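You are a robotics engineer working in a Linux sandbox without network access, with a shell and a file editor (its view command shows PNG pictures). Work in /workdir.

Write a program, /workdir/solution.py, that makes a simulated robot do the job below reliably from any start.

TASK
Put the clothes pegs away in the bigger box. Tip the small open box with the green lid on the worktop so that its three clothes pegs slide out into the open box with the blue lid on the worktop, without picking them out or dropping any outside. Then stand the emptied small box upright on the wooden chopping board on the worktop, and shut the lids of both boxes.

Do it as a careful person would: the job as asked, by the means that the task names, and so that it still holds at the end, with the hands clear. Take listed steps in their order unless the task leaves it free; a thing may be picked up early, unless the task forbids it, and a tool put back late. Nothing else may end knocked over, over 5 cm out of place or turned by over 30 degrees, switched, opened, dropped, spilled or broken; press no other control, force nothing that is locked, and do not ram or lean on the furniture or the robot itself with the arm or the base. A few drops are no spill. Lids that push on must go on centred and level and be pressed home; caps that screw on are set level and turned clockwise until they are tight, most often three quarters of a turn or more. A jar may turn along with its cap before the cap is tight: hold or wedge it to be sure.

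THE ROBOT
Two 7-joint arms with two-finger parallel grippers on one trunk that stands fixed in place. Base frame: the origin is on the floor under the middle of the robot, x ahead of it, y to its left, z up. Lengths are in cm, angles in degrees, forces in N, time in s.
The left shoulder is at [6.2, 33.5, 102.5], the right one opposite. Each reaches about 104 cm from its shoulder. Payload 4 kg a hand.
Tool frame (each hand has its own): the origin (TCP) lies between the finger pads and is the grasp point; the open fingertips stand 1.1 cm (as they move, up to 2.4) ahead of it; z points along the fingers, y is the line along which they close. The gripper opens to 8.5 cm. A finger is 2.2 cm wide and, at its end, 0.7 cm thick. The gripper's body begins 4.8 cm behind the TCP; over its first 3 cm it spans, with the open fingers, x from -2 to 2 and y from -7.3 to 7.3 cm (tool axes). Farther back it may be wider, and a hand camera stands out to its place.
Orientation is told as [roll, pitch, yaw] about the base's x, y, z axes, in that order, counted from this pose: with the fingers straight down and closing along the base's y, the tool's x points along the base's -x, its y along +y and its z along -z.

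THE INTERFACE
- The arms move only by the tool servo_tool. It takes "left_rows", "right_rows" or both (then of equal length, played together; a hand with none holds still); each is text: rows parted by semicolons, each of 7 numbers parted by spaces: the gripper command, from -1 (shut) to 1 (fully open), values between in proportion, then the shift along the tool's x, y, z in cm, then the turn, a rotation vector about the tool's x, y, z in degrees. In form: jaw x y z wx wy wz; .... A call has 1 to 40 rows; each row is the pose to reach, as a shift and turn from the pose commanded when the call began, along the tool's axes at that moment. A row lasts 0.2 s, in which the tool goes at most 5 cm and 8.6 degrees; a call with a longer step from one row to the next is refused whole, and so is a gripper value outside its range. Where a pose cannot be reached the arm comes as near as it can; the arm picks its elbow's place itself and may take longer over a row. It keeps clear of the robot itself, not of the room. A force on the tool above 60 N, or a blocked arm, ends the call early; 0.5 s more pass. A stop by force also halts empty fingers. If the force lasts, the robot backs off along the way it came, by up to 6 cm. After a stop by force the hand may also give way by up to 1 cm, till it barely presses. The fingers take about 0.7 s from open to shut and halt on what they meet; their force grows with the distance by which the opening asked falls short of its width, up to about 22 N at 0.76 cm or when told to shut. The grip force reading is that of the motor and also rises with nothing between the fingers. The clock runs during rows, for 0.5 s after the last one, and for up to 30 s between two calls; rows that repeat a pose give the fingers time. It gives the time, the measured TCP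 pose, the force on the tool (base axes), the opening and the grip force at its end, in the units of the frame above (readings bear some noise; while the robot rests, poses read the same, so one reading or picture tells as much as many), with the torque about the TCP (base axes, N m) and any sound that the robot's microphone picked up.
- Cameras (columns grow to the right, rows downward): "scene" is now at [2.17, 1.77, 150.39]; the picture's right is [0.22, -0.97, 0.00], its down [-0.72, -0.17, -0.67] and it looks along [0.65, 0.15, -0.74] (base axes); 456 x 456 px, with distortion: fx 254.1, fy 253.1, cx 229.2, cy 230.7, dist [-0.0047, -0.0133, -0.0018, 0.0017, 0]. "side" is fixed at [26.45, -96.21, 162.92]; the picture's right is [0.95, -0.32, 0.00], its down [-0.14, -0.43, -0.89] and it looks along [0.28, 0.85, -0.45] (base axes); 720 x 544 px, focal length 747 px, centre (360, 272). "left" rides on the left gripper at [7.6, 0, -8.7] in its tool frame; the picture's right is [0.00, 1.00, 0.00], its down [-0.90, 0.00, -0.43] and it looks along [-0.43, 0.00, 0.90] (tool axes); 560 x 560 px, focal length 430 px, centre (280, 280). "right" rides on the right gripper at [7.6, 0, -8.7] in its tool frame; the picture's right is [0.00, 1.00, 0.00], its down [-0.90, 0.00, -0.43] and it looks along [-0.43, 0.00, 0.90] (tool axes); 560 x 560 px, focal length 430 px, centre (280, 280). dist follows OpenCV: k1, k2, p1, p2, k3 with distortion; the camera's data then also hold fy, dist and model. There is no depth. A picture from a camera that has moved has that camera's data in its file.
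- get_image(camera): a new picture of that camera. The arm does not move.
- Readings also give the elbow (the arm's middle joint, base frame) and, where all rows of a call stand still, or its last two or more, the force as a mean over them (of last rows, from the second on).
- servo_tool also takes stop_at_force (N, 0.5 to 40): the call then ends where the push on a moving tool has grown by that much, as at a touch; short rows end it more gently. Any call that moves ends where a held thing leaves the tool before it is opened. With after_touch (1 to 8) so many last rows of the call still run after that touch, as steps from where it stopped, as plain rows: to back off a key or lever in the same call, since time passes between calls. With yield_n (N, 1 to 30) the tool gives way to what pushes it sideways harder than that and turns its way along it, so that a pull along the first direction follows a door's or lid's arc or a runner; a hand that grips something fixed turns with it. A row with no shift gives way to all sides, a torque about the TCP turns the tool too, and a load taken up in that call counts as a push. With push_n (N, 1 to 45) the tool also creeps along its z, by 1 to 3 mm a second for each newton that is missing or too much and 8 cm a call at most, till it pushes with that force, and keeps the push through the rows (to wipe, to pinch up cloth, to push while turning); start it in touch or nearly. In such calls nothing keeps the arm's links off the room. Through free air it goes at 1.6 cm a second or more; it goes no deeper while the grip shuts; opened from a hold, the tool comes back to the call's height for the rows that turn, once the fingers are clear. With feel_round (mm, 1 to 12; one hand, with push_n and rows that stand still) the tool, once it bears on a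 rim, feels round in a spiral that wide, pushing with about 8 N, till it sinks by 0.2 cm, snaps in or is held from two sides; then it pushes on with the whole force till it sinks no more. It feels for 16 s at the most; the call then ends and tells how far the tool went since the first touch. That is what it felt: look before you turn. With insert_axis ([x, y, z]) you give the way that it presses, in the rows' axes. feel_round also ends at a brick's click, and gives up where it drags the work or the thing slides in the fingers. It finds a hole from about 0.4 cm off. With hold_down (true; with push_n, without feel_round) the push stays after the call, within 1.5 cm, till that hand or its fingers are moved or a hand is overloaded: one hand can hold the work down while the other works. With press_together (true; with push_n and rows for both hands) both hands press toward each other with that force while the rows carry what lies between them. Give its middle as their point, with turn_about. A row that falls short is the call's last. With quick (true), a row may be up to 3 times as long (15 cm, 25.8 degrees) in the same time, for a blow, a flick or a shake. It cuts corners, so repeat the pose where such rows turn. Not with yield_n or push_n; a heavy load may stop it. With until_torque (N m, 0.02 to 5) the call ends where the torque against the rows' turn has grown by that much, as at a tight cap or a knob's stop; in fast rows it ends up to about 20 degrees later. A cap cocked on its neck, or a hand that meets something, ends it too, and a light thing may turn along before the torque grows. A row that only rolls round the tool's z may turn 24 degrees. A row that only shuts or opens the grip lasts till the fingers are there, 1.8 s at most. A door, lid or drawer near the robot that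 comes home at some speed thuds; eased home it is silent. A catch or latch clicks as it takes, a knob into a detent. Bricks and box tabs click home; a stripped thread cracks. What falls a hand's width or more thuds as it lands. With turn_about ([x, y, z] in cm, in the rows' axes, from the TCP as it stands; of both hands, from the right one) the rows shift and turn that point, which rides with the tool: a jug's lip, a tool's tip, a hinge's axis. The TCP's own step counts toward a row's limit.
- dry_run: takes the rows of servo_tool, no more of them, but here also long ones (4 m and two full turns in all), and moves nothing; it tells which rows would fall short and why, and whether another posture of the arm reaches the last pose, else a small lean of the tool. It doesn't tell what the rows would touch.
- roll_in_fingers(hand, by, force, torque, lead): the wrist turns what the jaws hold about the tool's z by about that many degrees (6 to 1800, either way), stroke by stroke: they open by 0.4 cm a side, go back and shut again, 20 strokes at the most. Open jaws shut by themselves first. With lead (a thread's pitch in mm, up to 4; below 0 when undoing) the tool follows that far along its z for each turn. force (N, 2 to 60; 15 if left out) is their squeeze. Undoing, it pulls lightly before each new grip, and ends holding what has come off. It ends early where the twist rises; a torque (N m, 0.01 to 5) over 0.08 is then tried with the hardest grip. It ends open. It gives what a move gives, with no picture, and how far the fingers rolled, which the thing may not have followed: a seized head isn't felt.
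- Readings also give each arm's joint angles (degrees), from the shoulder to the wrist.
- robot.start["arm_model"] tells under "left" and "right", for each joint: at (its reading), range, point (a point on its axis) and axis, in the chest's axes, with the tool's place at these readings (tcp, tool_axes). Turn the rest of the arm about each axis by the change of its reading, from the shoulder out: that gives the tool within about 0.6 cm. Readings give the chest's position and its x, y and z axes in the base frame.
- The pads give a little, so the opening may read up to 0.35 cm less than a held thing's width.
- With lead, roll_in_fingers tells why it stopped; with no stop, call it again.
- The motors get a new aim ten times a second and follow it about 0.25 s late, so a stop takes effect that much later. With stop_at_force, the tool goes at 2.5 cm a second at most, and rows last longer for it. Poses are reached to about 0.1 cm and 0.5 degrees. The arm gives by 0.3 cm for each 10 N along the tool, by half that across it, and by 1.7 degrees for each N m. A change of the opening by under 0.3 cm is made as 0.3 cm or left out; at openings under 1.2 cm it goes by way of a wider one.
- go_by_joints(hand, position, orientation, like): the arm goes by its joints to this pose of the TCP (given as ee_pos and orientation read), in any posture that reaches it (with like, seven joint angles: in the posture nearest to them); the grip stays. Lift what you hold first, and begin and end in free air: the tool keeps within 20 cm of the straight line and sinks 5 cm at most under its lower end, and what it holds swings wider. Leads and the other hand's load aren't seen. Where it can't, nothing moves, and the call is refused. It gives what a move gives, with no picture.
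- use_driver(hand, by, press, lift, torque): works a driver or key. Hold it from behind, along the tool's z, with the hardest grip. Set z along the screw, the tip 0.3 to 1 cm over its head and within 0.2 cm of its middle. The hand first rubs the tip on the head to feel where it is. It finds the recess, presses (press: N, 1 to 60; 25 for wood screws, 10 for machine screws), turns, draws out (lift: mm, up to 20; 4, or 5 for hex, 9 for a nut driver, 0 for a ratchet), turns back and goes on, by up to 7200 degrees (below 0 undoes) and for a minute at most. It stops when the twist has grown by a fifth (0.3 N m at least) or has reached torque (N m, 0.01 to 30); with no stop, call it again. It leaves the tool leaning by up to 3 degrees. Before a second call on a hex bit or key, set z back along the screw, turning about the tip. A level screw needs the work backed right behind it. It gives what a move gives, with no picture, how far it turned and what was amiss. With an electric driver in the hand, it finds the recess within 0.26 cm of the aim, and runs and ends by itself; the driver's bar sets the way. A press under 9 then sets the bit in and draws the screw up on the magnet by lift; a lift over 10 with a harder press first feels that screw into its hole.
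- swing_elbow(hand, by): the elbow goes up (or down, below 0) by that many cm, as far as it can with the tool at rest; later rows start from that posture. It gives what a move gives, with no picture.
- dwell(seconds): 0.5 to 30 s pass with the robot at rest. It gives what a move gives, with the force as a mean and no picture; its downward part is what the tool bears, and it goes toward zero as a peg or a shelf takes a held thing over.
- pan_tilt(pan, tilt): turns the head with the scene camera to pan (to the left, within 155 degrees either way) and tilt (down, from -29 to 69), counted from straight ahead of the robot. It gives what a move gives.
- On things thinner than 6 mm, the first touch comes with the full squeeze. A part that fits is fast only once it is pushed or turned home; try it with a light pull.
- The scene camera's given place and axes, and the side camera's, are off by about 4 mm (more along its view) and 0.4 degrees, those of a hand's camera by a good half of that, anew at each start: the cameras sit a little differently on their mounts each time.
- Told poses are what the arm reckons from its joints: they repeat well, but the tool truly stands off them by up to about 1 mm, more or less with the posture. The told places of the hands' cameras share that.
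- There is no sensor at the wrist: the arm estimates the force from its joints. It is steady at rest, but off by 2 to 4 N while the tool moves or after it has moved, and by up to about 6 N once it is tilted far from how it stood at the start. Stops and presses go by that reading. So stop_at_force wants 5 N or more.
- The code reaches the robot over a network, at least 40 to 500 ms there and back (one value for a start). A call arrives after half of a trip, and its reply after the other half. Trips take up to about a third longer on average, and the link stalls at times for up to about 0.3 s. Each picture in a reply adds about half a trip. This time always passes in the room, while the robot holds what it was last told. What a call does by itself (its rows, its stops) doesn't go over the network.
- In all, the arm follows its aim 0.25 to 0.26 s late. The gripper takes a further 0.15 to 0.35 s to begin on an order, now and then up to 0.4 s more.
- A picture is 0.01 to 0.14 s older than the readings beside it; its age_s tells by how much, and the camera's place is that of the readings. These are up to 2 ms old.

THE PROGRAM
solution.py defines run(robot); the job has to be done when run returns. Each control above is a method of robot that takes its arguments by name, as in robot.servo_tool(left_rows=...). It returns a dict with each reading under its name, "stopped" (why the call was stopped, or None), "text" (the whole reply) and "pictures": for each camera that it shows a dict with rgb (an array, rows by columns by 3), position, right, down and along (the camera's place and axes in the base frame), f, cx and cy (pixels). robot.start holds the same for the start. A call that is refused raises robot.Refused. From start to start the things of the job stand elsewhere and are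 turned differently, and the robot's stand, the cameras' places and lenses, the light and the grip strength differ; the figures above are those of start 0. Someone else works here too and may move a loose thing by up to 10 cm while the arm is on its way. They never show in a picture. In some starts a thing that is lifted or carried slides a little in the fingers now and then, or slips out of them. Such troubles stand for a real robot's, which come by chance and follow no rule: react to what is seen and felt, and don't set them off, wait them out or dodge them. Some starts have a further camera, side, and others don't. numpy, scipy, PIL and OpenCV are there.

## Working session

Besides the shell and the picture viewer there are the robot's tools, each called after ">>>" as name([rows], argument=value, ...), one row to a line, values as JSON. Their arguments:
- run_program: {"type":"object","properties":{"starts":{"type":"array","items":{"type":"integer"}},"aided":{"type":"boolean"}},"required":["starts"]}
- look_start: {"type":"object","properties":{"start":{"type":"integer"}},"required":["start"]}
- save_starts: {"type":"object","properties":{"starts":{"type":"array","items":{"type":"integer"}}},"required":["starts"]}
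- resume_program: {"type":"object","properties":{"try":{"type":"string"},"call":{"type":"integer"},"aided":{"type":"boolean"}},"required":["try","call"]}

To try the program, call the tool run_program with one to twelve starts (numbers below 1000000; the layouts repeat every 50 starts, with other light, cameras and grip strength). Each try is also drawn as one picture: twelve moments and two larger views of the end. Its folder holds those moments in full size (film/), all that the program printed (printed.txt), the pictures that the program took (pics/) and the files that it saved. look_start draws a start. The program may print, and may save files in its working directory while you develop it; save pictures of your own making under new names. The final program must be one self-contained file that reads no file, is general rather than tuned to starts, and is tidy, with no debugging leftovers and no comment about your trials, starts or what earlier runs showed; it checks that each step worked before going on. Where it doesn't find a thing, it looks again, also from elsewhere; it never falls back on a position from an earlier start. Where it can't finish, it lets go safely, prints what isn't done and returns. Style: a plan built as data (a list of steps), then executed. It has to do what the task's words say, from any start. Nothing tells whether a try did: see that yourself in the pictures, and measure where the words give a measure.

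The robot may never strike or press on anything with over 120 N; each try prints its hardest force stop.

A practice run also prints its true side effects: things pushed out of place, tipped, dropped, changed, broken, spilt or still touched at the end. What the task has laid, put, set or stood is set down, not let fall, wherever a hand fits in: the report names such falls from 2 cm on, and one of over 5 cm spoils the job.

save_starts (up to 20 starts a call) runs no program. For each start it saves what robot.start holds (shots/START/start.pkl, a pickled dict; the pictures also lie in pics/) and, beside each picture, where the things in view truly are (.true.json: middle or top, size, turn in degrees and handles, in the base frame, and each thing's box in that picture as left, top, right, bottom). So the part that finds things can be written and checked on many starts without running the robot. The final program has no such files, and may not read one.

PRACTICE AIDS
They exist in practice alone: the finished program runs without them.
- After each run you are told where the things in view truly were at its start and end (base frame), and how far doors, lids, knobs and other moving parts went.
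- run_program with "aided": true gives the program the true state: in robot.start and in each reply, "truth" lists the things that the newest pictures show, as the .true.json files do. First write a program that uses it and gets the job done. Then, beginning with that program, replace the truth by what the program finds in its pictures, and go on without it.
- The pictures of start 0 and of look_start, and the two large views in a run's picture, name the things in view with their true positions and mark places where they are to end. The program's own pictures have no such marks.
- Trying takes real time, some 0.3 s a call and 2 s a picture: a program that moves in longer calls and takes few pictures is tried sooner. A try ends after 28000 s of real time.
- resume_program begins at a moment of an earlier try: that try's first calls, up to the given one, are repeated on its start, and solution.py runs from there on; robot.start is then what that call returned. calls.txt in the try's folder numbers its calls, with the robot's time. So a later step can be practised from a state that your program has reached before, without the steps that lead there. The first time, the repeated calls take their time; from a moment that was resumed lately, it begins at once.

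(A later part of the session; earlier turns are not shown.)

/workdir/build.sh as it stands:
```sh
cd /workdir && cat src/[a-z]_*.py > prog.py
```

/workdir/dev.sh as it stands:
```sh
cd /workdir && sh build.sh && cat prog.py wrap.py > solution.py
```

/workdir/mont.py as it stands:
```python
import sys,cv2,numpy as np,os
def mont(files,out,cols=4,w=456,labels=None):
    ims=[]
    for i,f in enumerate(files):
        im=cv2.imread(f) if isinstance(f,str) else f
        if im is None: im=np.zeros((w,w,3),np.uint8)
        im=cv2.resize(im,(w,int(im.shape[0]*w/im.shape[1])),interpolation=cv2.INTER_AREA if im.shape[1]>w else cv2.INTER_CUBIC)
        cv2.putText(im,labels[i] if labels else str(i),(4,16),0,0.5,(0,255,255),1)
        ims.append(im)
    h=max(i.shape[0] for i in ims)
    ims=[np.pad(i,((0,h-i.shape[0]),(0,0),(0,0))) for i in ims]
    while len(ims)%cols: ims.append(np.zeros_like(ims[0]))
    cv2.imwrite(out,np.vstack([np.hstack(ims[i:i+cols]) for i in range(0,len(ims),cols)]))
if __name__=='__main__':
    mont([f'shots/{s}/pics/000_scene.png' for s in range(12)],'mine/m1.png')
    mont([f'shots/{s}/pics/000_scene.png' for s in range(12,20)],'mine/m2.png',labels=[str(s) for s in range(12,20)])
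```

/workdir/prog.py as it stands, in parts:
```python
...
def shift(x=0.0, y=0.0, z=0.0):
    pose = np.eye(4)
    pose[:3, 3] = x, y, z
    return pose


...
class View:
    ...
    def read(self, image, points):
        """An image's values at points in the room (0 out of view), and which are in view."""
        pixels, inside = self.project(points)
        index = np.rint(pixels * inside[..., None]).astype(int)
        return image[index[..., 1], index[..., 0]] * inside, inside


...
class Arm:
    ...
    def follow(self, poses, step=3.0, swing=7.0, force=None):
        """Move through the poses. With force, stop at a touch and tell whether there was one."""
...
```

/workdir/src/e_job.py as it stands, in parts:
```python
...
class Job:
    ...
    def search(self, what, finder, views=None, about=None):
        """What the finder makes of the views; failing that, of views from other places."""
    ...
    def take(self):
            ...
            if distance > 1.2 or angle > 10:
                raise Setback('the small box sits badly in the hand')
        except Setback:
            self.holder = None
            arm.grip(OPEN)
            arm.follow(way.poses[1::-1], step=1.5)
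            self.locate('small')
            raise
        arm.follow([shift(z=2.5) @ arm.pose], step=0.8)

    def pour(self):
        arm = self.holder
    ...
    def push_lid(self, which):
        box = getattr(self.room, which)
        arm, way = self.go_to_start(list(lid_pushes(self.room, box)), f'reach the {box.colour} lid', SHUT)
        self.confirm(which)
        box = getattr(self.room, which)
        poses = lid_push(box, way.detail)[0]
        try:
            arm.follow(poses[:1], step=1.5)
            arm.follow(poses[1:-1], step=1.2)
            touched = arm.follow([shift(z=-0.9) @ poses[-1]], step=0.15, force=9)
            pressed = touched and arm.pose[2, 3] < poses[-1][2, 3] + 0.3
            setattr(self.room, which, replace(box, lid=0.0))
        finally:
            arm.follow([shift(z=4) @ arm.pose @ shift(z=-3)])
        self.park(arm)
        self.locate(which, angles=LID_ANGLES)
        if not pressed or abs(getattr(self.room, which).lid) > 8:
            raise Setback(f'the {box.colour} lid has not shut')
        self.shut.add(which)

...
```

```bash
cd /workdir; grep -a heard runs/012_start0/log.txt | cut -c1-40,200-400; python3 - <<'E'
p='src/e_job.py';s=open(p).read()
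s=s.replace("""            raise
        arm.follow([shift(z=2.5) @ arm.pose], step=0.8)
""","""            raise
""")
s=s.replace("touched = arm.follow([shift(z=-0.9) @ poses[-1]], step=0.15, force=9)","touched = arm.follow([shift(z=-2.2) @ poses[-1]], step=0.2, force=9)")
open(p,'w').write(s)
E
sh dev.sh
cat > lg.sh <<'E'
# usage: lg.sh RUN [pattern]
for d in /workdir/runs/$1*; do echo "== $d"; grep -aE "${2:-STEP|SETBACK|REFUSED|way|carry|locate|grip |peg share|stopped|heard|Error|board}" $d/log.txt | sed -E 's/\{.stop_at_force.: ([0-9]+)\}/sf\1/; s/ +/ /g; s/: the force on the tool changed//' | cut -c1-${W:-170}; done
E
cat > summ.py <<'E'
import sys,glob,re
import numpy as np
for d in sorted(glob.glob(f'/workdir/runs/{sys.argv[1]}*'),key=lambda d:int(d.split('start')[-1])):
    t=open(d+'/log.txt',errors='replace').read();o=[]
    errs=[];dq=0
    for l in t.split('\n'):
        b=re.sub(r' +',' ',l[13:]).strip();n=l[1:4].strip()
        if b.startswith('way'): o.append(re.sub(r'way (\w+) .*?(\w+ lid|rim|box|elsewhere) (\w)\w+ (c\S+) yaw (\S+) pitch (\S+).*',r'\1/\2:\3 \4 y\5 p\6',b))
        elif b.startswith('carry'): o.append(re.sub(r'carry .* (lunch box|board|down) (.*) \S+s$',r'\1 \2',b))
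        elif b.startswith(('SETBACK','servo REF','joints REF')) or 'Error' in b: o.append(f'\n   !![{n}] '+b[:150]+'\n  ')
        elif b.startswith('peg share') and float(b.split()[-1])>0.003: o.append(b)
        elif b.startswith('locate False'): o.append(f'[{n}]MOVED')
        if 'heard' in b: o.append(f'[{n}]'+b.split('heard:')[1].strip())
        m=re.search(r'ERR \[ *(\S+) +(\S+) *\] (\S+) lid (\S+)',b)
        if m:
            e=[float(x) if x!='None' else 0 for x in m.groups()];errs.append(e)
            if np.hypot(*e[:2])>0.8 or abs(e[2])>3 or abs(e[3])>4: o.append(f'\n   ??[{n}] '+b[:110]+'\n  ')
        m=re.match(r'grip \[(.*?)\] \[(.*?)\]',b)
        if m:
            p,r=(np.array(x.split(),float) for x in m.groups())
            if np.linalg.norm(p)>0.7 or np.linalg.norm(r)>3: o.append(f'[{n}]grip{p}{r}')
        if b.startswith('servo') and 'REF' not in b:
            F=np.array(re.search(r'F \[(.*?)\]',b).group(1).split(),float)
            if np.linalg.norm(F)>9: o.append(f'[{n}]F{np.linalg.norm(F):.0f}')
            m=re.search(r'dq (\S+)',b).group(1)
            if m=='None' or float(m)>10: o.append(f'[{n}]dq{m}')
    e=np.abs(errs).max(0) if errs else ''
    print(d.split('/')[-1],' | '.join(o),'maxerr',e)
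E
python3 summ.py 012
```

```text
[106  187.5]    servo l 12 j-1.0 [ 58.5  the force on the tool changed by as much as was asked; the  heard: click
[128  224.7]    servo r 15 j-1.0 [ 81.2 
012_start0 move/rim:l c1.8 y180 p90 | grip/box:r c4.2 y0 p23 | lunch box c4.1 (-1, -20) | board c0.0 | reach/green lid:r c0.5 y26 p23 | reach/green lid:l c0.0 y-45 p62 | [106]click | reach/blue lid:r c1.0 y0 p50 | [128]click | 
   !![137] SETBACK the blue lid has not shut
   | reach/blue lid:l c0.3 y-15 p50 maxerr [0.5 0.3 1.3 1.4]
```

>>> run_program(starts=[1,2,3,4,5,9], aided=true)

```text
start 1: the program ran to its end; ended at 355 s after 211 calls; force stops 0; side effects: none; picture: runs/013_start1/film.png
truly, at the start (base frame, cm): snack box middle [47.0, 5.0, 94.2], turned 0.0 degrees; lunch box middle [50.5, -18.3, 95.0], turned 166.0 degrees; clothes peg middle [47.0, 7.0, 92.9], turned 0.0 degrees; clothes peg middle [47.0, 5.0, 92.9], turned 0.0 degrees; clothes peg middle [47.0, 3.0, 92.9], turned 0.0 degrees; bamboo chopping board middle [50.3, 44.0, 92.6], turned -109.0 degrees; snack box lid middle [47.0, 10.9, 100.4], turned to 115.0 degrees (shut 0.0, open 115.0); lunch box lid middle [48.3, -26.7, 103.7], turned to 115.0 degrees (shut 0.0, open 115.0); clothes peg jaw middle [47.0, 7.0, 93.8], turned to -0.0 degrees (shut 0.0, open 13.0); clothes peg jaw middle [47.0, 5.0, 93.8], turned to -0.0 degrees (shut 0.0, open 13.0); clothes peg jaw middle [47.0, 3.0, 93.8], turned to -0.0 degrees (shut 0.0, open 13.0); sticky note middle [59.0, 1.5, 150.5], turned -90.0 degrees
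truly, at the end (base frame, cm): snack box middle [47.0, 38.0, 95.5], turned -106.0 degrees; lunch box middle [50.5, -18.3, 95.0], turned 165.0 degrees; clothes peg middle [58.2, -16.4, 96.1], turned 122.0 degrees; clothes peg middle [54.8, -16.1, 95.7], turned 159.0 degrees; clothes peg middle [54.9, -17.3, 93.5], turned 160.0 degrees; bamboo chopping board middle [50.3, 44.0, 92.6], turned -109.0 degrees; snack box lid middle [46.9, 38.0, 98.1], turned to -0.0 degrees (shut 0.0, open 115.0); lunch box lid middle [48.3, -26.7, 103.7], turned to 115.0 degrees (shut 0.0, open 115.0); sticky note middle [59.0, 1.5, 150.5], turned -90.0 degrees
truly, parts that move: snack box lid turns from 0 (shut) to 115 (open) degrees: 115 at the start, -0 to 115 on the way, -0 at the end; lunch box lid turns from 0 (shut) to 115 (open) degrees: 115 at the start, 115 to 115 on the way, 115 at the end; clothes peg jaw turns from 0 (shut) to 13 (open) degrees: -0 at the start, -0 to -0 on the way, -0 at the end; clothes peg jaw turns from 0 (shut) to 13 (open) degrees: -0 at the start, -0 to -0 on the way, -0 at the end; clothes peg jaw turns from 0 (shut) to 13 (open) degrees: -0 at the start, -0 to -0 on the way, -0 at the end; food box cupboard drawer slides from 0 (shut) to 410 (open) mm: 0 at the start, 0 to 0 on the way, 0 at the end; bowl cupboard drawer slides from 0 (shut) to 410 (open) mm: 0 at the start, 0 to 0 on the way, 0 at the end; clothes peg jaw turns from 0 (shut) to 13 (open) degrees: -0 at the start, -0 to -0 on the way, -0 at the end
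shut the small box: the green lid has not shut
shut the small box: the green lid has not shut
shut the small box: the green lid has not shut
shut the small box: no arm can reach the green lid
shut the small box: no arm can reach the green lid
shut the small box: no arm can reach the green lid
Not done: shut the small box; shut the lunch box; take the hands away and check.
time 354.0 calls 211

start 2: the program ran to its end; ended at 311 s after 166 calls; force stops 0; side effects: none; picture: runs/013_start2/film.png
truly, at the start (base frame, cm): snack box middle [47.0, -5.0, 94.2], turned 0.0 degrees; lunch box middle [71.6, -24.7, 95.0], turned -168.0 degrees; clothes peg middle [47.0, -3.0, 92.9], turned 0.0 degrees; clothes peg middle [47.0, -5.0, 92.9], turned 0.0 degrees; clothes peg middle [47.0, -7.0, 92.9], turned 0.0 degrees; bamboo chopping board middle [51.1, 42.7, 92.6], turned 1.0 degrees; snack box lid middle [47.0, 0.9, 100.4], turned to 115.0 degrees (shut 0.0, open 115.0); lunch box lid middle [73.4, -33.2, 103.7], turned to 115.0 degrees (shut 0.0, open 115.0); clothes peg jaw middle [47.0, -3.0, 93.8], turned to -0.0 degrees (shut 0.0, open 13.0); clothes peg jaw middle [47.0, -5.0, 93.8], turned to -0.0 degrees (shut 0.0, open 13.0); clothes peg jaw middle [47.0, -7.0, 93.8], turned to -0.0 degrees (shut 0.0, open 13.0); sticky note middle [59.0, -8.5, 150.5], turned -90.0 degrees
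truly, at the end (base frame, cm): snack box middle [50.1, 42.0, 95.5], turned -31.0 degrees; lunch box middle [71.6, -24.7, 95.0], turned -168.0 degrees; clothes peg middle [70.5, -25.9, 93.5], turned -73.0 degrees; bamboo chopping board middle [51.1, 42.7, 92.6], turned 2.0 degrees; snack box lid middle [50.0, 41.9, 98.1], turned to -0.0 degrees (shut 0.0, open 115.0); lunch box lid middle [71.6, -24.5, 98.3], turned to -0.0 degrees (shut 0.0, open 115.0); sticky note middle [59.0, -8.5, 150.5], turned -90.0 degrees
truly, parts that move: snack box lid turns from 0 (shut) to 115 (open) degrees: 115 at the start, -0 to 115 on the way, -0 at the end; lunch box lid turns from 0 (shut) to 115 (open) degrees: 115 at the start, -0 to 115 on the way, -0 at the end; clothes peg jaw turns from 0 (shut) to 13 (open) degrees: -0 at the start, -0 to -0 on the way, -0 at the end; clothes peg jaw turns from 0 (shut) to 13 (open) degrees: -0 at the start, -0 to -0 on the way, -0 at the end; clothes peg jaw turns from 0 (shut) to 13 (open) degrees: -0 at the start, -0 to -0 on the way, -0 at the end; clothes peg jaw turns from 0 (shut) to 13 (open) degrees: -0 at the start, -0 to -0 on the way, -0 at the end; lid turns from 0 (shut) to 82 (open) degrees: -0 at the start, -0 to -0 on the way, -0 at the end; bowl cupboard drawer slides from 0 (shut) to 410 (open) mm: 0 at the start, 0 to 0 on the way, 0 at the end
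shut the small box: the small box is not to be seen
The pegs are in the lunch box, the small box stands on the board and both lids are shut.
time 308.5 calls 166

start 3: the program ran to its end; ended at 98 s after 67 calls; force stops 0; side effects: lunch box was pushed out of place; picture: runs/013_start3/film.png
truly, at the start (base frame, cm): snack box middle [47.0, 0.0, 94.2], turned 0.0 degrees; lunch box middle [67.7, -16.0, 95.0], turned 56.0 degrees; clothes peg middle [47.0, 2.0, 92.9], turned 0.0 degrees; clothes peg middle [47.0, 0.0, 92.9], turned 0.0 degrees; clothes peg middle [47.0, -2.0, 92.9], turned 0.0 degrees; bamboo chopping board middle [43.7, 40.7, 92.6], turned -90.0 degrees; snack box lid middle [47.0, 5.9, 100.4], turned to 115.0 degrees (shut 0.0, open 115.0); lunch box lid middle [60.5, -11.2, 103.7], turned to 115.0 degrees (shut 0.0, open 115.0); clothes peg jaw middle [47.0, 2.0, 93.8], turned to -0.0 degrees (shut 0.0, open 13.0); clothes peg jaw middle [47.0, -2.0, 93.8], turned to -0.0 degrees (shut 0.0, open 13.0); clothes peg jaw middle [47.0, 0.0, 93.8], turned to -0.0 degrees (shut 0.0, open 13.0); sticky note middle [58.9, -3.5, 150.5], turned -90.0 degrees
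truly, at the end (base frame, cm): snack box middle [47.7, 0.0, 94.2], turned 0.0 degrees; lunch box middle [56.8, -14.3, 95.0], turned 110.0 degrees; clothes peg middle [47.7, 1.9, 92.9], turned -1.0 degrees; clothes peg middle [47.7, -0.1, 92.9], turned -1.0 degrees; clothes peg middle [47.7, -2.1, 92.9], turned 0.0 degrees; bamboo chopping board middle [43.7, 40.7, 92.6], turned -90.0 degrees; snack box lid middle [47.8, 5.8, 100.4], turned to 114.8 degrees (shut 0.0, open 115.0); lunch box lid middle [49.4, -17.0, 104.0], turned to 107.2 degrees (shut 0.0, open 115.0); red checked tea towel middle [55.8, -63.2, 136.2], its own corners [[55.0, -58.6, 121.7], [54.4, -67.2, 120.7], [56.2, -68.0, 121.2], [55.8, -59.2, 120.5]], 6% lying open; sticky note middle [58.9, -3.5, 150.5], turned -90.0 degrees
truly, parts that move: snack box lid turns from 0 (shut) to 115 (open) degrees: 115 at the start, 114.8 to 115 on the way, 114.8 at the end; lunch box lid turns from 0 (shut) to 115 (open) degrees: 115 at the start, 104.1 to 115 on the way, 107.2 at the end; clothes peg jaw turns from 0 (shut) to 13 (open) degrees: -0 at the start, -0 to -0 on the way, -0 at the end; clothes peg jaw turns from 0 (shut) to 13 (open) degrees: -0 at the start, -0 to -0 on the way, -0 at the end; clothes peg jaw turns from 0 (shut) to 13 (open) degrees: -0 at the start, -0 to -0 on the way, -0 at the end; food box cupboard drawer slides from 0 (shut) to 410 (open) mm: 0 at the start, 0 to 0 on the way, 0 at the end; clothes peg jaw turns from 0 (shut) to 13 (open) degrees: -0 at the start, -0 to -0 on the way, -0 at the end; bowl cupboard drawer slides from 0 (shut) to 410 (open) mm: 0 at the start, 0 to 0 on the way, 0 at the end
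take the small box: no arm can tip the small box over the lunch box
tip the pegs into the lunch box: the lunch box is no longer where it was
tip the pegs into the lunch box: the right arm cannot reach over the lunch box
tip the pegs into the lunch box: the right arm cannot reach over the lunch box
tip the pegs into the lunch box: the right arm cannot reach over the lunch box
tip the pegs into the lunch box: the right arm cannot reach over the lunch box
tip the pegs into the lunch box: the right arm cannot reach over the lunch box
tip the pegs into the lunch box: the right arm cannot reach over the lunch box
tip the pegs into the lunch box: the right arm cannot reach over the lunch box
Not done: tip the pegs into the lunch box; stand the small box on the board; shut the small box; shut the lunch box; take the hands away and check.
time 98.2 calls 67

start 4: the program ran to its end; ended at 246 s after 141 calls; force stops 0; side effects: none; picture: runs/013_start4/film.png
truly, at the start (base frame, cm): snack box middle [52.0, 0.0, 94.2], turned 0.0 degrees; lunch box middle [68.2, -17.7, 95.0], turned 59.0 degrees; clothes peg middle [52.0, 2.0, 92.9], turned 0.0 degrees; clothes peg middle [52.0, 0.0, 92.9], turned 0.0 degrees; clothes peg middle [52.0, -2.0, 92.9], turned 0.0 degrees; bamboo chopping board middle [55.2, 43.5, 92.6], turned -27.0 degrees; snack box lid middle [52.0, 5.9, 100.4], turned to 115.0 degrees (shut 0.0, open 115.0); lunch box lid middle [60.8, -13.2, 103.7], turned to 115.0 degrees (shut 0.0, open 115.0); clothes peg jaw middle [52.0, 2.0, 93.8], turned to -0.0 degrees (shut 0.0, open 13.0); clothes peg jaw middle [52.0, 0.0, 93.8], turned to -0.0 degrees (shut 0.0, open 13.0); clothes peg jaw middle [52.0, -2.0, 93.8], turned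 to -0.0 degrees (shut 0.0, open 13.0); sticky note middle [63.9, -3.5, 150.5], turned -90.0 degrees
truly, at the end (base frame, cm): snack box middle [54.1, 43.5, 95.5], turned 29.0 degrees; lunch box middle [68.3, -17.7, 95.0], turned 59.0 degrees; clothes peg middle [73.0, -19.0, 93.5], turned 57.0 degrees; bamboo chopping board middle [55.2, 43.5, 92.6], turned -27.0 degrees; snack box lid middle [54.2, 43.3, 98.1], turned to -0.0 degrees (shut 0.0, open 115.0); lunch box lid middle [68.4, -17.8, 98.3], turned to -0.0 degrees (shut 0.0, open 115.0); sticky note middle [63.9, -3.5, 150.5], turned -90.0 degrees
truly, parts that move: snack box lid turns from 0 (shut) to 115 (open) degrees: 115 at the start, -0 to 115 on the way, -0 at the end; lunch box lid turns from 0 (shut) to 115 (open) degrees: 115 at the start, -0 to 115 on the way, -0 at the end; clothes peg jaw turns from 0 (shut) to 13 (open) degrees: -0 at the start, -0 to -0 on the way, -0 at the end; clothes peg jaw turns from 0 (shut) to 13 (open) degrees: -0 at the start, -0 to -0 on the way, -0 at the end; clothes peg jaw turns from 0 (shut) to 13 (open) degrees: -0 at the start, -0 to -0 on the way, -0 at the end; bowl cupboard drawer slides from 0 (shut) to 410 (open) mm: 0 at the start, 0 to 0 on the way, 0 at the end; food box cupboard drawer slides from 0 (shut) to 410 (open) mm: 0 at the start, 0 to 0 on the way, 0 at the end; clothes peg jaw turns from 0 (shut) to 13 (open) degrees: -0 at the start, -0 to -0 on the way, -0 at the end
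shut the small box: the small box is no longer where it was
shut the small box: the small box is no longer where it was
shut the small box: the small box is no longer where it was
The pegs are in the lunch box, the small box stands on the board and both lids are shut.
time 241.8 calls 141

start 5: the program ran to its end; ended at 210 s after 128 calls; force stops 1, the hardest at 63 N; side effects: snack box tipped; snack box was dropped, not set down; picture: runs/013_start5/film.png
truly, at the start (base frame, cm): snack box middle [52.0, -5.0, 94.2], turned 0.0 degrees; lunch box middle [43.9, -23.1, 95.0], turned 67.0 degrees; clothes peg middle [52.0, -3.0, 92.9], turned 0.0 degrees; clothes peg middle [52.0, -5.0, 92.9], turned 0.0 degrees; clothes peg middle [52.0, -7.0, 92.9], turned 0.0 degrees; bamboo chopping board middle [57.2, 25.7, 92.6], turned 6.0 degrees; snack box lid middle [52.0, 0.9, 100.4], turned to 115.0 degrees (shut 0.0, open 115.0); lunch box lid middle [35.9, -19.7, 103.7], turned to 115.0 degrees (shut 0.0, open 115.0); clothes peg jaw middle [52.0, -3.0, 93.8], turned to -0.0 degrees (shut 0.0, open 13.0); clothes peg jaw middle [52.0, -5.0, 93.8], turned to -0.0 degrees (shut 0.0, open 13.0); clothes peg jaw middle [52.0, -7.0, 93.8], turned to -0.0 degrees (shut 0.0, open 13.0); sticky note middle [64.0, -8.5, 150.5], turned -90.0 degrees
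truly, at the end (base frame, cm): snack box middle [60.3, -46.3, 97.5], turned -103.0 degrees; lunch box middle [43.9, -23.1, 95.0], turned 67.0 degrees; clothes peg middle [44.8, -26.7, 93.5], turned 6.0 degrees; clothes peg middle [41.2, -24.8, 92.9], turned 69.0 degrees; clothes peg middle [46.6, -22.3, 93.5], turned -173.0 degrees; bamboo chopping board middle [57.2, 25.7, 92.6], turned 6.0 degrees; snack box lid middle [58.1, -38.6, 97.5], turned to 97.7 degrees (shut 0.0, open 115.0); lunch box lid middle [35.9, -19.7, 103.7], turned to 114.8 degrees (shut 0.0, open 115.0); red checked tea towel middle [60.8, -68.2, 136.2], its own corners [[60.0, -63.6, 121.7], [59.4, -72.2, 120.7], [61.2, -73.0, 121.2], [60.8, -64.2, 120.5]], 6% lying open; sticky note middle [64.0, -8.5, 150.5], turned -90.0 degrees; clothes peg jaw middle [44.8, -26.7, 92.6], turned to -0.0 degrees (shut 0.0, open 13.0); clothes peg jaw middle [40.4, -24.6, 92.9], turned to -0.0 degrees (shut 0.0, open 13.0); clothes peg jaw middle [46.6, -22.3, 92.6], turned to -0.0 degrees (shut 0.0, open 13.0)
truly, parts that move: snack box lid turns from 0 (shut) to 115 (open) degrees: 115 at the start, 97.7 to 115 on the way, 97.7 at the end; lunch box lid turns from 0 (shut) to 115 (open) degrees: 115 at the start, 114.8 to 115 on the way, 114.8 at the end; clothes peg jaw turns from 0 (shut) to 13 (open) degrees: -0 at the start, -0 to -0 on the way, -0 at the end; clothes peg jaw turns from 0 (shut) to 13 (open) degrees: -0 at the start, -0 to -0 on the way, -0 at the end; clothes peg jaw turns from 0 (shut) to 13 (open) degrees: -0 at the start, -0 to -0 on the way, -0 at the end; food box cupboard drawer slides from 0 (shut) to 410 (open) mm: 0 at the start, 0 to 0 on the way, 0 at the end; bowl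 cupboard drawer slides from 0 (shut) to 410 (open) mm: 0 at the start, 0 to 0 on the way, 0 at the end; clothes peg jaw turns from 0 (shut) to 13 (open) degrees: -0 at the start, -0 to -0 on the way, -0 at the end
tip the pegs into the lunch box: the lunch box is no longer where it was
stand the small box on the board: the right arm stopped short (stopped in row 14 (left hand): the force on the tool passed its limit at 63 N (the readings are from after the stop); the commanded pose is now the measured one)
stand the small box on the board: the small box is not in the hand
stand the small box on the board: no arm can move the small box by its rim
stand the small box on the board: no arm can move the small box by its rim
stand the small box on the board: no arm can move the small box by its rim
stand the small box on the board: no arm can move the small box by its rim
Not done: stand the small box on the board; shut the small box; shut the lunch box; take the hands away and check.
time 210.0 calls 128

start 9: the program ran to its end; ended at 213 s after 133 calls; force stops 0; side effects: none; picture: runs/013_start9/film.png
truly, at the start (base frame, cm): snack box middle [52.0, 5.0, 94.2], turned 0.0 degrees; lunch box middle [66.1, -17.5, 95.0], turned -11.0 degrees; clothes peg middle [52.0, 7.0, 92.9], turned 0.0 degrees; clothes peg middle [52.0, 5.0, 92.9], turned 0.0 degrees; clothes peg middle [52.0, 3.0, 92.9], turned 0.0 degrees; bamboo chopping board middle [58.7, 34.2, 92.6], turned -169.0 degrees; snack box lid middle [52.0, 10.9, 100.4], turned to 115.0 degrees (shut 0.0, open 115.0); lunch box lid middle [67.8, -9.0, 103.7], turned to 115.0 degrees (shut 0.0, open 115.0); clothes peg jaw middle [52.0, 7.0, 93.8], turned to -0.0 degrees (shut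 0.0, open 13.0); clothes peg jaw middle [52.0, 5.0, 93.8], turned to -0.0 degrees (shut 0.0, open 13.0); clothes peg jaw middle [52.0, 3.0, 93.8], turned to -0.0 degrees (shut 0.0, open 13.0); sticky note middle [63.9, 1.5, 150.5], turned -90.0 degrees
truly, at the end (base frame, cm): snack box middle [58.3, 33.7, 95.5], turned 15.0 degrees; lunch box middle [66.1, -17.5, 95.0], turned -11.0 degrees; clothes peg middle [69.7, -22.1, 93.5], turned 11.0 degrees; clothes peg middle [69.7, -21.1, 93.5], turned 11.0 degrees; clothes peg middle [67.9, -20.4, 93.5], turned 11.0 degrees; bamboo chopping board middle [58.7, 34.2, 92.6], turned -169.0 degrees; snack box lid middle [58.4, 33.6, 98.1], turned to -0.0 degrees (shut 0.0, open 115.0); lunch box lid middle [66.1, -17.7, 98.3], turned to -0.0 degrees (shut 0.0, open 115.0)
truly, parts that move: snack box lid turns from 0 (shut) to 115 (open) degrees: 115 at the start, -0 to 115 on the way, -0 at the end; lunch box lid turns from 0 (shut) to 115 (open) degrees: 115 at the start, -0 to 115 on the way, -0 at the end; clothes peg jaw turns from 0 (shut) to 13 (open) degrees: -0 at the start, -0 to -0 on the way, -0 at the end; clothes peg jaw turns from 0 (shut) to 13 (open) degrees: -0 at the start, -0 to -0 on the way, -0 at the end; clothes peg jaw turns from 0 (shut) to 13 (open) degrees: -0 at the start, -0 to -0 on the way, -0 at the end; food box cupboard drawer slides from 0 (shut) to 410 (open) mm: 0 at the start, 0 to 0 on the way, 0 at the end; bowl cupboard drawer slides from 0 (shut) to 410 (open) mm: 0 at the start, 0 to 0 on the way, 0 at the end; clothes peg jaw turns from 0 (shut) to 13 (open) degrees: -0 at the start, -0 to -0 on the way, -0 at the end
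The pegs are in the lunch box, the small box stands on the board and both lids are shut.
time 211.1 calls 133
```

```bash
cd /workdir; python3 summ.py 013; W=200 sh lg.sh 013_start5 "STEP|SETBACK|servo|carry|grip |locate" | sed -n 20,62p
```

```text
013_start1 move/rim:r c1.5 y-180 p90 | grip/box:l c4.6 y30 p23 | lunch box c4.0 (-1, -10) | board c1.2 | look/elsewhere:r c5.0 y65 p20 | reach/green lid:r c0.4 y84 p18 | reach/green lid:l c0.0 y-45 p62 | [132]click | [138]MOVED | 
   ??[138] locate False small [43.3 38.6 93.3] -76.4 lid 80.3 ERR [-7.4 -4.7] 28.6 lid 80.3 tilt 0 0.8s
   | 
   !![138] SETBACK the green lid has not shut
   | reach/green lid:l c0.4 y-73 p20 | 
   ??[147] locate True small [42.9 38.2 93.3] -76.9 lid 80.4 ERR [-7.8 -5.1] 28.1 lid 80.4 tilt 0 0.4s
   | [157]MOVED | reach/green lid:l c0.0 y-75 p62 | [175]MOVED | 
   ??[175] locate False small [43.3 38.6 93.3] -76.3 lid 82.5 ERR [-7.4 -4.7] 28.7 lid 82.5 tilt 0 0.9s
   | 
   !![175] SETBACK the green lid has not shut
   | reach/green lid:l c0.4 y-74 p20 | 
   ??[183] locate True small [42.8 38.5 93.3] -77.7 lid 82.4 ERR [-7.9 -4.8] 27.3 lid 82.4 tilt 0 0.4s
   | [193]MOVED | reach/green lid:l c0.0 y-75 p62 | [211]MOVED | 
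   ??[211] locate False small [41. 33.4 93.3] -45.0 lid 87.5 ERR [-6. -4.6] 61.0 lid 87.5 tilt 0 1.0s
   | 
   !![211] SETBACK the green lid has not shut
   | 
   !![211] SETBACK no arm can reach the green lid
   | 
   !![211] SETBACK no arm can reach the green lid
   | 
   !![211] SETBACK no arm can reach the green lid
   maxerr [ 7.9  5.1 61.  87.5]
013_start2 grip/box:l c11.0 y0 p23 | lunch box c9.0 (1, -80) | [36]thud | board c0.9 | reach/green lid:l c1.5 y-88 p62 | look/elsewhere:l c0.0 y-20 p20 | look/elsewhere:l c4.0 y65 p20 | look/elsewhere:l c0.0 y-50 p20 | look/elsewhere:l c1.0 y10 p20 | 
   !![121] SETBACK the small box is not to be seen
   | reach/green lid:l c0.0 y-60 p62 | [133]click | 
   ??[139] locate True small [50.1 43.3 93.3] -30.0 lid -0.9 ERR [-0. 1.3] 1.0 lid -0.9 tilt 0 0.8s
   | reach/blue lid:r c3.2 y-0 p40 | 
   ??[150] locate True lunch [ 72.3 -24.2 92. ] -168.8 lid 114.4 ERR [0.7 0.5] -0.8 lid -0.6 tilt 0 0.5s
   | [153]click | 
   ??[166] locate True small [50. 43.3 93.3] -30.1 lid -0.8 ERR [-0.1 1.3] 0.9 lid -0.8 tilt 0 0.7s
   maxerr [0.8 1.3 1.  2. ]
013_start3 look/elsewhere:r c4.0 y65 p20 | 
   ??[21] locate True lunch [94.3 -8. 92. ] -118.6 lid 113.8 ERR [26.6 8. ] -174.6 lid -1.2 tilt 0 2.1s
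   | 
   !![21] SETBACK no arm can tip the small box over the lunch box
   | 
   ??[27] locate True lunch [90. -9.4 92. ] -104.4 lid 114.6 ERR [22.3 6.6] -160.4 lid -0.4 tilt 0 0.6s
   | grip/box:r c11.2 y0 p23 | lunch box c10.9 (1, -10) | [50]MOVED | 
   ??[50] locate False lunch [94.3 -7.9 92. ] -119.0 lid 114.1 ERR [26.1 12.1] -158.0 lid 10.0 tilt 0 0.4s
   | 
   !![50] SETBACK the lunch box is no longer where it was
   | 
   !![51] SETBACK the right arm cannot reach over the lunch box
   | 
   !![52] SETBACK the right arm cannot reach over the lunch box
   | 
   !![53] SETBACK the right arm cannot reach over the lunch box
   | 
   !![54] SETBACK the right arm cannot reach over the lunch box
   | 
   !![55] SETBACK the right arm cannot reach over the lunch box
   | 
   !![56] SETBACK the right arm cannot reach over the lunch box
   | 
   !![57] SETBACK the right arm cannot reach over the lunch box
   | down c0.0 maxerr [ 26.6  12.1 174.6  10. ]
013_start4 grip/box:r c6.5 y0 p23 | lunch box c5.6 (1, 50) | board c0.3 | reach/green lid:l c1.2 y-6 p52 | [65]MOVED | 
   ??[65] locate False small [56.2 44.2 93.3] 29.7 lid 116.4 ERR [1.9 0.8] -0.3 lid 1.5 tilt 0 0.4s
   | 
   !![65] SETBACK the small box is no longer where it was
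   | reach/green lid:l c1.2 y-8 p51 | [70]MOVED | 
   ??[70] locate False small [52.3 41.8 93.3] 30.2 lid 116.6 ERR [-2. -1.6] 0.2 lid 1.7 tilt 0 0.4s
   | 
   !![70] SETBACK the small box is no longer where it was
   | reach/green lid:l c1.2 y-8 p51 | [78]MOVED | 
   !![78] SETBACK the small box is no longer where it was
   | reach/green lid:l c1.2 y-10 p50 | reach/green lid:l c0.0 y75 p62 | [105]click | reach/blue lid:r c0.0 y15 p62 | [130]click maxerr [2.  1.6 0.8 3. ]
013_start5 
   ??[14] locate True lunch [ 97.2 -12.3 92. ] -141.5 lid 115.2 ERR [53.3 10.8] 151.5 lid 0.2 tilt 0 1.1s
   | move/rim:r c1.5 y-0 p90 | grip/box:r c12.4 y-30 p23 | lunch box c12.8 (-1, 0) | look/elsewhere:l c0.0 y-20 p20 | [66]MOVED | 
   ??[66] locate False lunch [ 43.6 -24. 92. ] 66.1 lid 114.7 ERR [-0.3 -0.9] -0.9 lid -0.3 tilt 0 2.4s
   | 
   !![66] SETBACK the lunch box is no longer where it was
   | lunch box c13.3 (-1, 70) | [74]thud, thud, thud | [78]dq79 | 
   !![78] SETBACK the right arm stopped short (stopped in row 14 (left hand): the force on the tool passed its limit at 63 N (the readings are from after the st
   | 
   !![79] SETBACK the small box is not in the hand
   | look/elsewhere:r c5.0 y65 p20 | [99]MOVED | 
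   ??[99] locate False small [ 54. -30.4 92. ] -176.8 lid 115.5 ERR [-6.3 15.9] -73.8 lid 17.8 tilt 90 3.9s
   | 
   !![103] SETBACK no arm can move the small box by its rim
   | 
   ??[107] locate True small [ 54. -30.3 92. ] -177.2 lid 115.8 ERR [-6.3 16. ] -74.2 lid 18.1 tilt 90 0.7s
   | 
   !![111] SETBACK no arm can move the small box by its rim
   | 
   ??[115] locate True small [ 54. -30.2 92. ] -177.4 lid 116.1 ERR [-6.3 16.1] -74.4 lid 18.4 tilt 90 0.6s
   | 
   !![119] SETBACK no arm can move the small box by its rim
   | 
   ??[123] locate True small [ 54. -30.2 92. ] -177.3 lid 116.3 ERR [-6.3 16.1] -74.3 lid 18.6 tilt 90 0.6s
   | 
   !![127] SETBACK no arm can move the small box by its rim
   maxerr [ 53.3  16.1 151.5  18.6]
013_start9 grip/box:r c4.5 y0 p23 | lunch box c4.5 (1, -20) | board c0.0 | reach/green lid:l c1.2 y-22 p52 | look/elsewhere:l c2.0 y-45 p20 | reach/green lid:l c0.0 y-45 p62 | [100]click | reach/blue lid:r c0.4 y-15 p62 | [122]click maxerr [0.2 0.3 0.7 1.5]
[ 42 76.5] locate True small [52.3 -6. 92. ] 150.0 lid 115.3 ERR [-0.1 -0. ] -0.0 lid 0.3 tilt 0 0.5s
[ 43 80.0] servo r 5 j1.0 [45. -1.8 95.4] err [-0. -0. -0.1] F [-1.6 -4.6 3.1] w 8.52 [ 72.9 43.7 1. 100.1 66.2 77.9 -143.9] dq 1 
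[ 45 80.0] locate True small [52.2 -6. 92. ] 150.2 lid 115.3 ERR [-0.2 -0. ] 0.2 lid 0.3 tilt 0 0.1s
[ 46 81.8] servo r 1 j1.0 [44.9 -1.8 95.5] err [-0. 0. 0.1] F [ 1. -4.8 1.7] w 8.52 [ 73.1 43.4 0.9 100.5 66.4 77.9 -143.6] dq 0 
[ 47 84.9] servo r 12 j1.0 [49.8 -4.6 94.2] err [ 0. -0. -0.] F [-1. -3.4 2.2] w 8.52 [ 67.9 44.2 3.3 102.3 71. 72. -144.6] dq 0 sf12 
[ 48 87.1] servo r 3 j-1.0 [49.8 -4.6 94.2] err [0. 0. 0.] F [-0.9 -3.6 2.1] w 8.0 [ 67.9 44.2 3.3 102.4 71. 72. -144.6] dq 0 
[ 49 87.1] grip [-0.4 0. 0. ] [0. 0.8 0. ] [-0.2 0. 0.4] pegs [[51.6, -7.9, 92.9], [52.6, -6.2, 92.9], [53.6, -4.4, 92.9]]
[ 49 87.1] STEP tip the pegs into the lunch box
[ 50 87.1] grip [-0.4 0. -0. ] [-0. 0.8 0. ] [-0.2 0. 0.4] pegs [[51.6, -7.9, 92.9], [52.6, -6.2, 92.9], [53.6, -4.4, 92.9]]
[ 51 95.8] servo r 30 j-1.0 [ 91.7 -18.3 109.6] err [-0.1 -0.1 0. ] F [-0.4 -1.2 1.1] w 8.0 [ 15.1 44.6 1.5 65.2 72.1 13.2 -78.3] dq 1 
[ 51 95.8] carry reach over the lunch box c12.8 (-1, 0) 0.3s
[ 55 95.8] grip [-0.4 0. -0.1] [-0.4 0. 0. ] [-0.1 -0.1 0.3] pegs [[95.0, -20.3, 108.3], [95.0, -18.3, 108.3], [95.0, -16.3, 108.3]]
[ 66 109.4] locate False lunch [ 43.6 -24. 92. ] 66.1 lid 114.7 ERR [-0.3 -0.9] -0.9 lid -0.3 tilt 0 2.4s
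[ 66 109.4] SETBACK the lunch box is no longer where it was
[ 66 109.4] STEP tip the pegs into the lunch box
[ 67 109.4] grip [-0.4 0.1 -0.1] [-0. 0.4 0. ] [-0.2 -0. 0.3] pegs [[95.0, -20.3, 108.3], [95.0, -18.3, 108.3], [95.0, -16.3, 108.3]]
[ 68 120.8] servo r 29 j-1.0 [ 46.9 -29.6 105.7] err [ 0.1 -0. -0.1] F [ 0. -0.9 0.8] w 8.0 [-16.5 25.9 27.9 113. 113.3 -95. -36.2] dq 2 
[ 68 120.8] carry reach over the lunch box c13.3 (-1, 70) 1.7s
[ 72 120.8] grip [-0.4 0.1 -0.1] [-0. 0.4 0. ] [-0.1 -0.2 0.4] pegs [[50.2, -27.3, 104.4], [48.3, -26.6, 104.4], [46.4, -25.9, 104.4]]
[ 72 120.8] locate True lunch [ 43.8 -23.2 92. ] 67.0 lid 114.4 ERR [-0.1 -0.1] -0.0 lid -0.6 tilt 0 0.2s
[ 73 126.9] servo r 18 j-1.0 [ 47.1 -27.4 112.6] err [-0.1 0. 0.1] F [-0.4 0.1 1.9] w 8.0 [-10.5 1.7 25.2 126.3 104.7 -70.4 27.8] dq 1 
[ 74 133.8] servo r 31 j-1.0 [ 43.4 -25.6 113.9] err [ 0. -0. -0.1] F [-0.3 -0.2 0.4] w 8.0 [-20.2 13.8 26.6 136.5 97.6 -96.1 104.1] dq 1 heard: thud, thud, thud
[ 75 139.3] servo r 24 j-1.0 [ 47.2 -28.8 105.8] err [ 0. -0. 0.] F [-0.1 -0.8 3.1] w 8.0 [-15.8 26.2 27. 112.2 113. -95. -36.4] dq 1 
[ 76 139.3] grip [-0.4 0.1 -0.1] [-0. 0.4 0. ] [-0.1 -0.2 0.4] pegs [[44.8, -26.7, 93.5], [41.2, -24.8, 92.9], [46.6, -22.3, 93.5]]
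[ 76 139.3] STEP stand the small box on the board
[ 77 139.3] grip [-0.4 0.1 -0.1] [-0. 0.4 0. ] [-0.1 -0.2 0.4] pegs [[44.8, -26.7, 93.5], [41.2, -24.8, 92.9], [46.6, -22.3, 93.5]]
[ 78 145.5] servo r 28 j-1.0 [ 57.6 -6.2 103. ] err [ 2.8 -29.6 4.9] F [0.4 0.7 0.4] w 8.64 [ 12. 30. 16.2 110.5 86.2 -66.3 -44.8] dq 79 stopped in row 14 (left hand): the force on the tool passed its
[ 78 145.5] SETBACK the right arm stopped short (stopped in row 14 (left hand): the force on the tool passed its limit at 63 N (the readings are from after the stop); the commanded pose is now the mea
[ 78 145.5] STEP stand the small box on the board
[ 79 146.8] servo r 3 j1.0 [ 57.6 -6.4 103.1] err [ 0. -0.2 0.1] F [-3.1 -1.9 0.5] w 8.56 [ 11.5 30.1 16.2 110.6 86.1 -67. -44.4] dq 1 
[ 79 146.8] SETBACK the small box is not in the hand
[ 79 146.8] STEP stand the small box on the board
[ 99 171.9] locate False small [ 54. -30.4 92. ] -176.8 lid 115.5 ERR [-6.3 15.9] -73.8 lid 17.8 tilt 90 3.9s
[103 171.9] SETBACK no arm can move the small box by its rim
[103 171.9] STEP stand the small box on the board
[107 171.9] locate True small [ 54. -30.3 92. ] -177.2 lid 115.8 ERR [-6.3 16. ] -74.2 lid 18.1 tilt 90 0.7s
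[111 171.9] SETBACK no arm can move the small box by its rim
[111 171.9] STEP stand the small box on the board
[115 171.9] locate True small [ 54. -30.2 92. ] -177.4 lid 116.1 ERR [-6.3 16.1] -74.4 lid 18.4 tilt 90 0.6s
[119 171.9] SETBACK no arm can move the small box by its rim
[119 171.9] STEP stand the small box on the board
[123 171.9] locate True small [ 54. -30.2 92. ] -177.3 lid 116.3 ERR [-6.3 16.1] -74.3 lid 18.6 tilt 90 0.6s
[127 171.9] SETBACK no arm can move the small box by its rim
```

View /workdir/runs/013_start5/film.png

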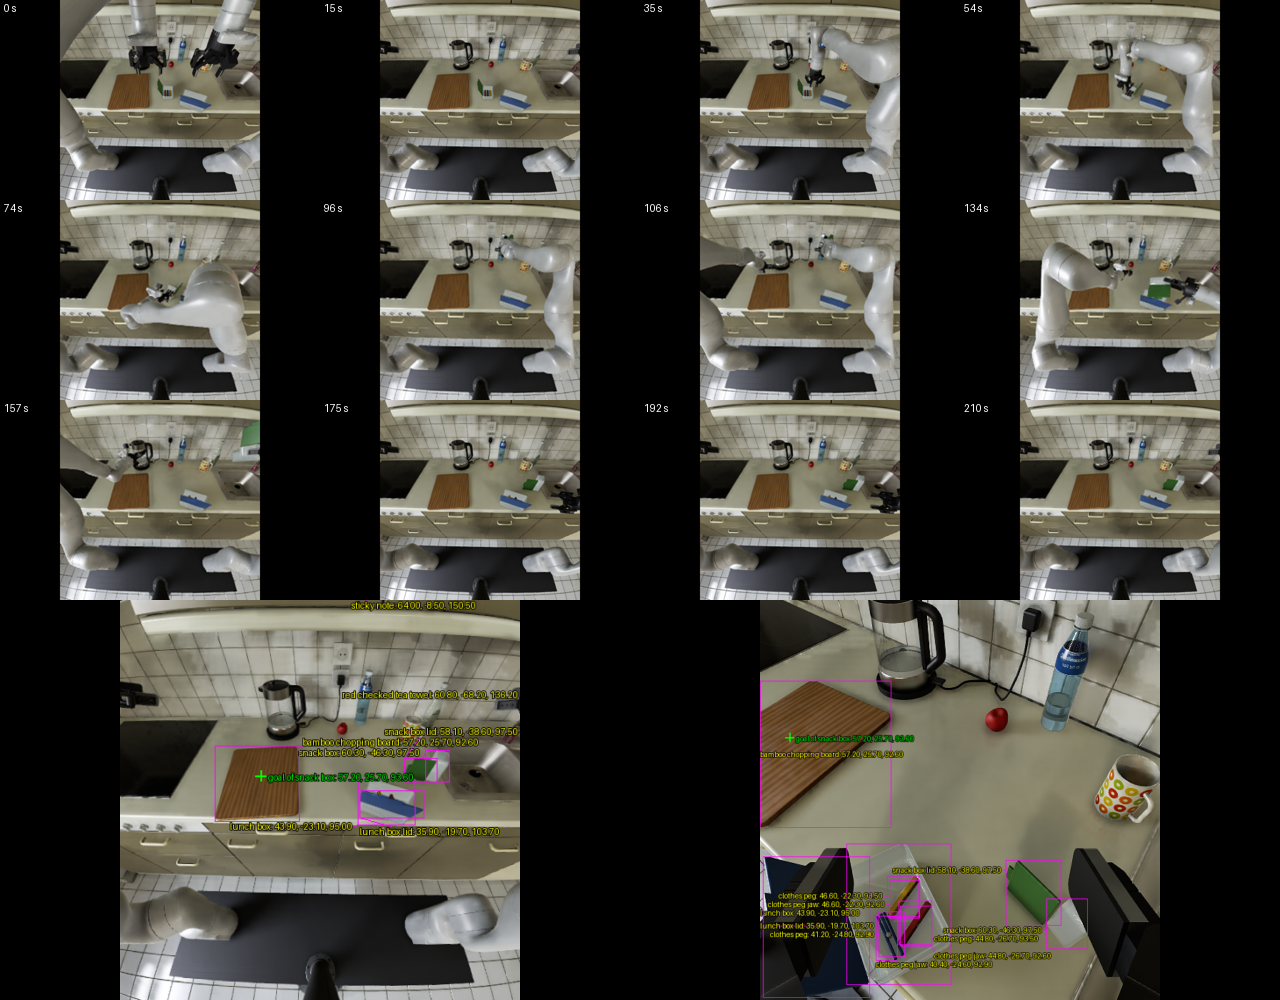

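```bash
cd /workdir; ls runs/013_start3/pics | head -12; python3 - <<'E'
from mont import mont
import glob
def f(run,nums): return [sorted(glob.glob(f'runs/{run}/pics/*.png'))[0]]
for r in ('013_start3','013_start5'):
    print([x.split('/')[-1] for x in sorted(glob.glob(f'runs/{r}/pics/*.png'))[:10]])
E
grep -a pic runs/013_start3/log.txt | head -5; head -20 runs/013_start3/calls.txt | cut -c1-100
```

```text
000_left.json
000_left.png
000_right.json
000_right.png
000_scene.json
000_scene.png
000_side.json
000_side.png
009_scene.json
009_scene.png
010_right.json
010_right.png
['000_left.png', '000_right.png', '000_scene.png', '000_side.png', '009_scene.png', '010_right.png', '011_left.png', '012_side.png', '013_scene.png', '014_right.png']
['000_left.png', '000_right.png', '000_scene.png', '000_side.png', '009_scene.png', '010_right.png', '011_left.png', '012_side.png', '013_scene.png', '014_right.png']
[  7   13.4]    pic 1 scene
[  8   13.4]    pic 2 right
[  9   13.4]    pic 3 left
[ 10   13.4]    pic 4 side
[ 11   13.4]    pic 5 scene
1 2.3 s go_by_joints
2 4.8 s go_by_joints
3 6.8 s go_by_joints
4 8.9 s go_by_joints
5 11.4 s go_by_joints
6 13.4 s go_by_joints
7 13.4 s get_image
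8 13.5 s get_image
9 13.7 s get_image
10 13.8 s get_image
11 14.8 s get_image
12 14.9 s get_image
13 15.1 s get_image
14 15.2 s get_image
15 18.0 s go_by_joints
16 20.1 s go_by_joints
17 21.6 s go_by_joints
18 21.6 s get_image
19 21.8 s get_image
20 21.9 s get_image
```

```bash
cd /workdir; python3 - <<'E'
from mont import mont
import glob
fs=[f for r in ('013_start3','013_start5') for f in sorted(glob.glob(f'runs/{r}/pics/*.png'))[4:8]]
mont(fs,'mine/m.png',4,400,[f[9:16]+f.split('/')[-1] for f in fs])
E
cat runs/013_start3/pics/009_scene.json | head -c 600; cat ov.py
```

```text
{"position": [2.12, 2.68, 150.7], "right": [0.3284, -0.9446, 0.0], "down": [-0.6752, -0.2347, -0.6993], "along": [0.6605, 0.2296, -0.7148], "f": 227.0, "cx": 229.2, "cy": 230.7, "fy": 226.1, "dist": [-0.0047, -0.0133, -0.0018, 0.0017, 0], "model": "radial", "age_s": 0.031}import cv2,numpy as np
from prog import *
from mont import mont
def draw(view,boxes,centre,half=16,size=300,colour=None):
    im=view.rgb[:,:,::-1].clip(0,255).astype(np.uint8).copy()
    if colour: im=np.repeat(((view.evidence(colour)+1)*127).astype(np.uint8)[...,None],3,2)
    c,_=view.project(np.array([centre],float));c=c[0];r=half*view.focal[0]/np.linalg.norm(view.origin-centre)
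    k=size/2/r;M=np.array([[k,0,size/2-k*c[0]],[0,k,size/2-k*c[1]]])
    im=cv2.warpAffine(im,M,(size,size),flags=cv2.INTER_CUBIC)
    for b,col in boxes:
        if b is None: continue
        o=b.lid_outline();L,W=b.length/2,b.width/2
        for P in (place(b.pose@b.hinge(),np.c_[o,0*o[:,0]]),place(b.pose,[(-L,-W,b.height),(L,-W,b.height),(L,W,b.height),(-L,W,b.height)])):
            px=view.project(P)[0]*k+M[:,2]
            cv2.polylines(im,[np.round(px*16).astype(np.int32)],True,col,1,cv2.LINE_AA,4)
    return im
if __name__=='__main__':
    import sys,pickle
    from tab import truth
    ims=[];lab=[]
    for s in map(int,sys.argv[1:]):
        d=pickle.load(open(f'shots/{s}/start.pkl','rb'));T={t['name']:t for t in truth(s)};t=T['lunch box']
        V=[View(d['pictures'][c]) for c in ('scene','right','side')]
        b=find_box(V,LUNCH_BOX,92);tb=replace(LUNCH_BOX,pose=spot_pose([*t['centre'][:2],92,t['yaw']]))
        for v in V:
            ims+=[draw(v,[(b,(0,0,255))],tb.position+[0,0,6],20,280),draw(v,[(tb,(0,255,0))],tb.position+[0,0,6],20,280,'blue')];lab+=[str(s)]*2
    mont(ims,'mine/m1.png',6,280,lab)
```

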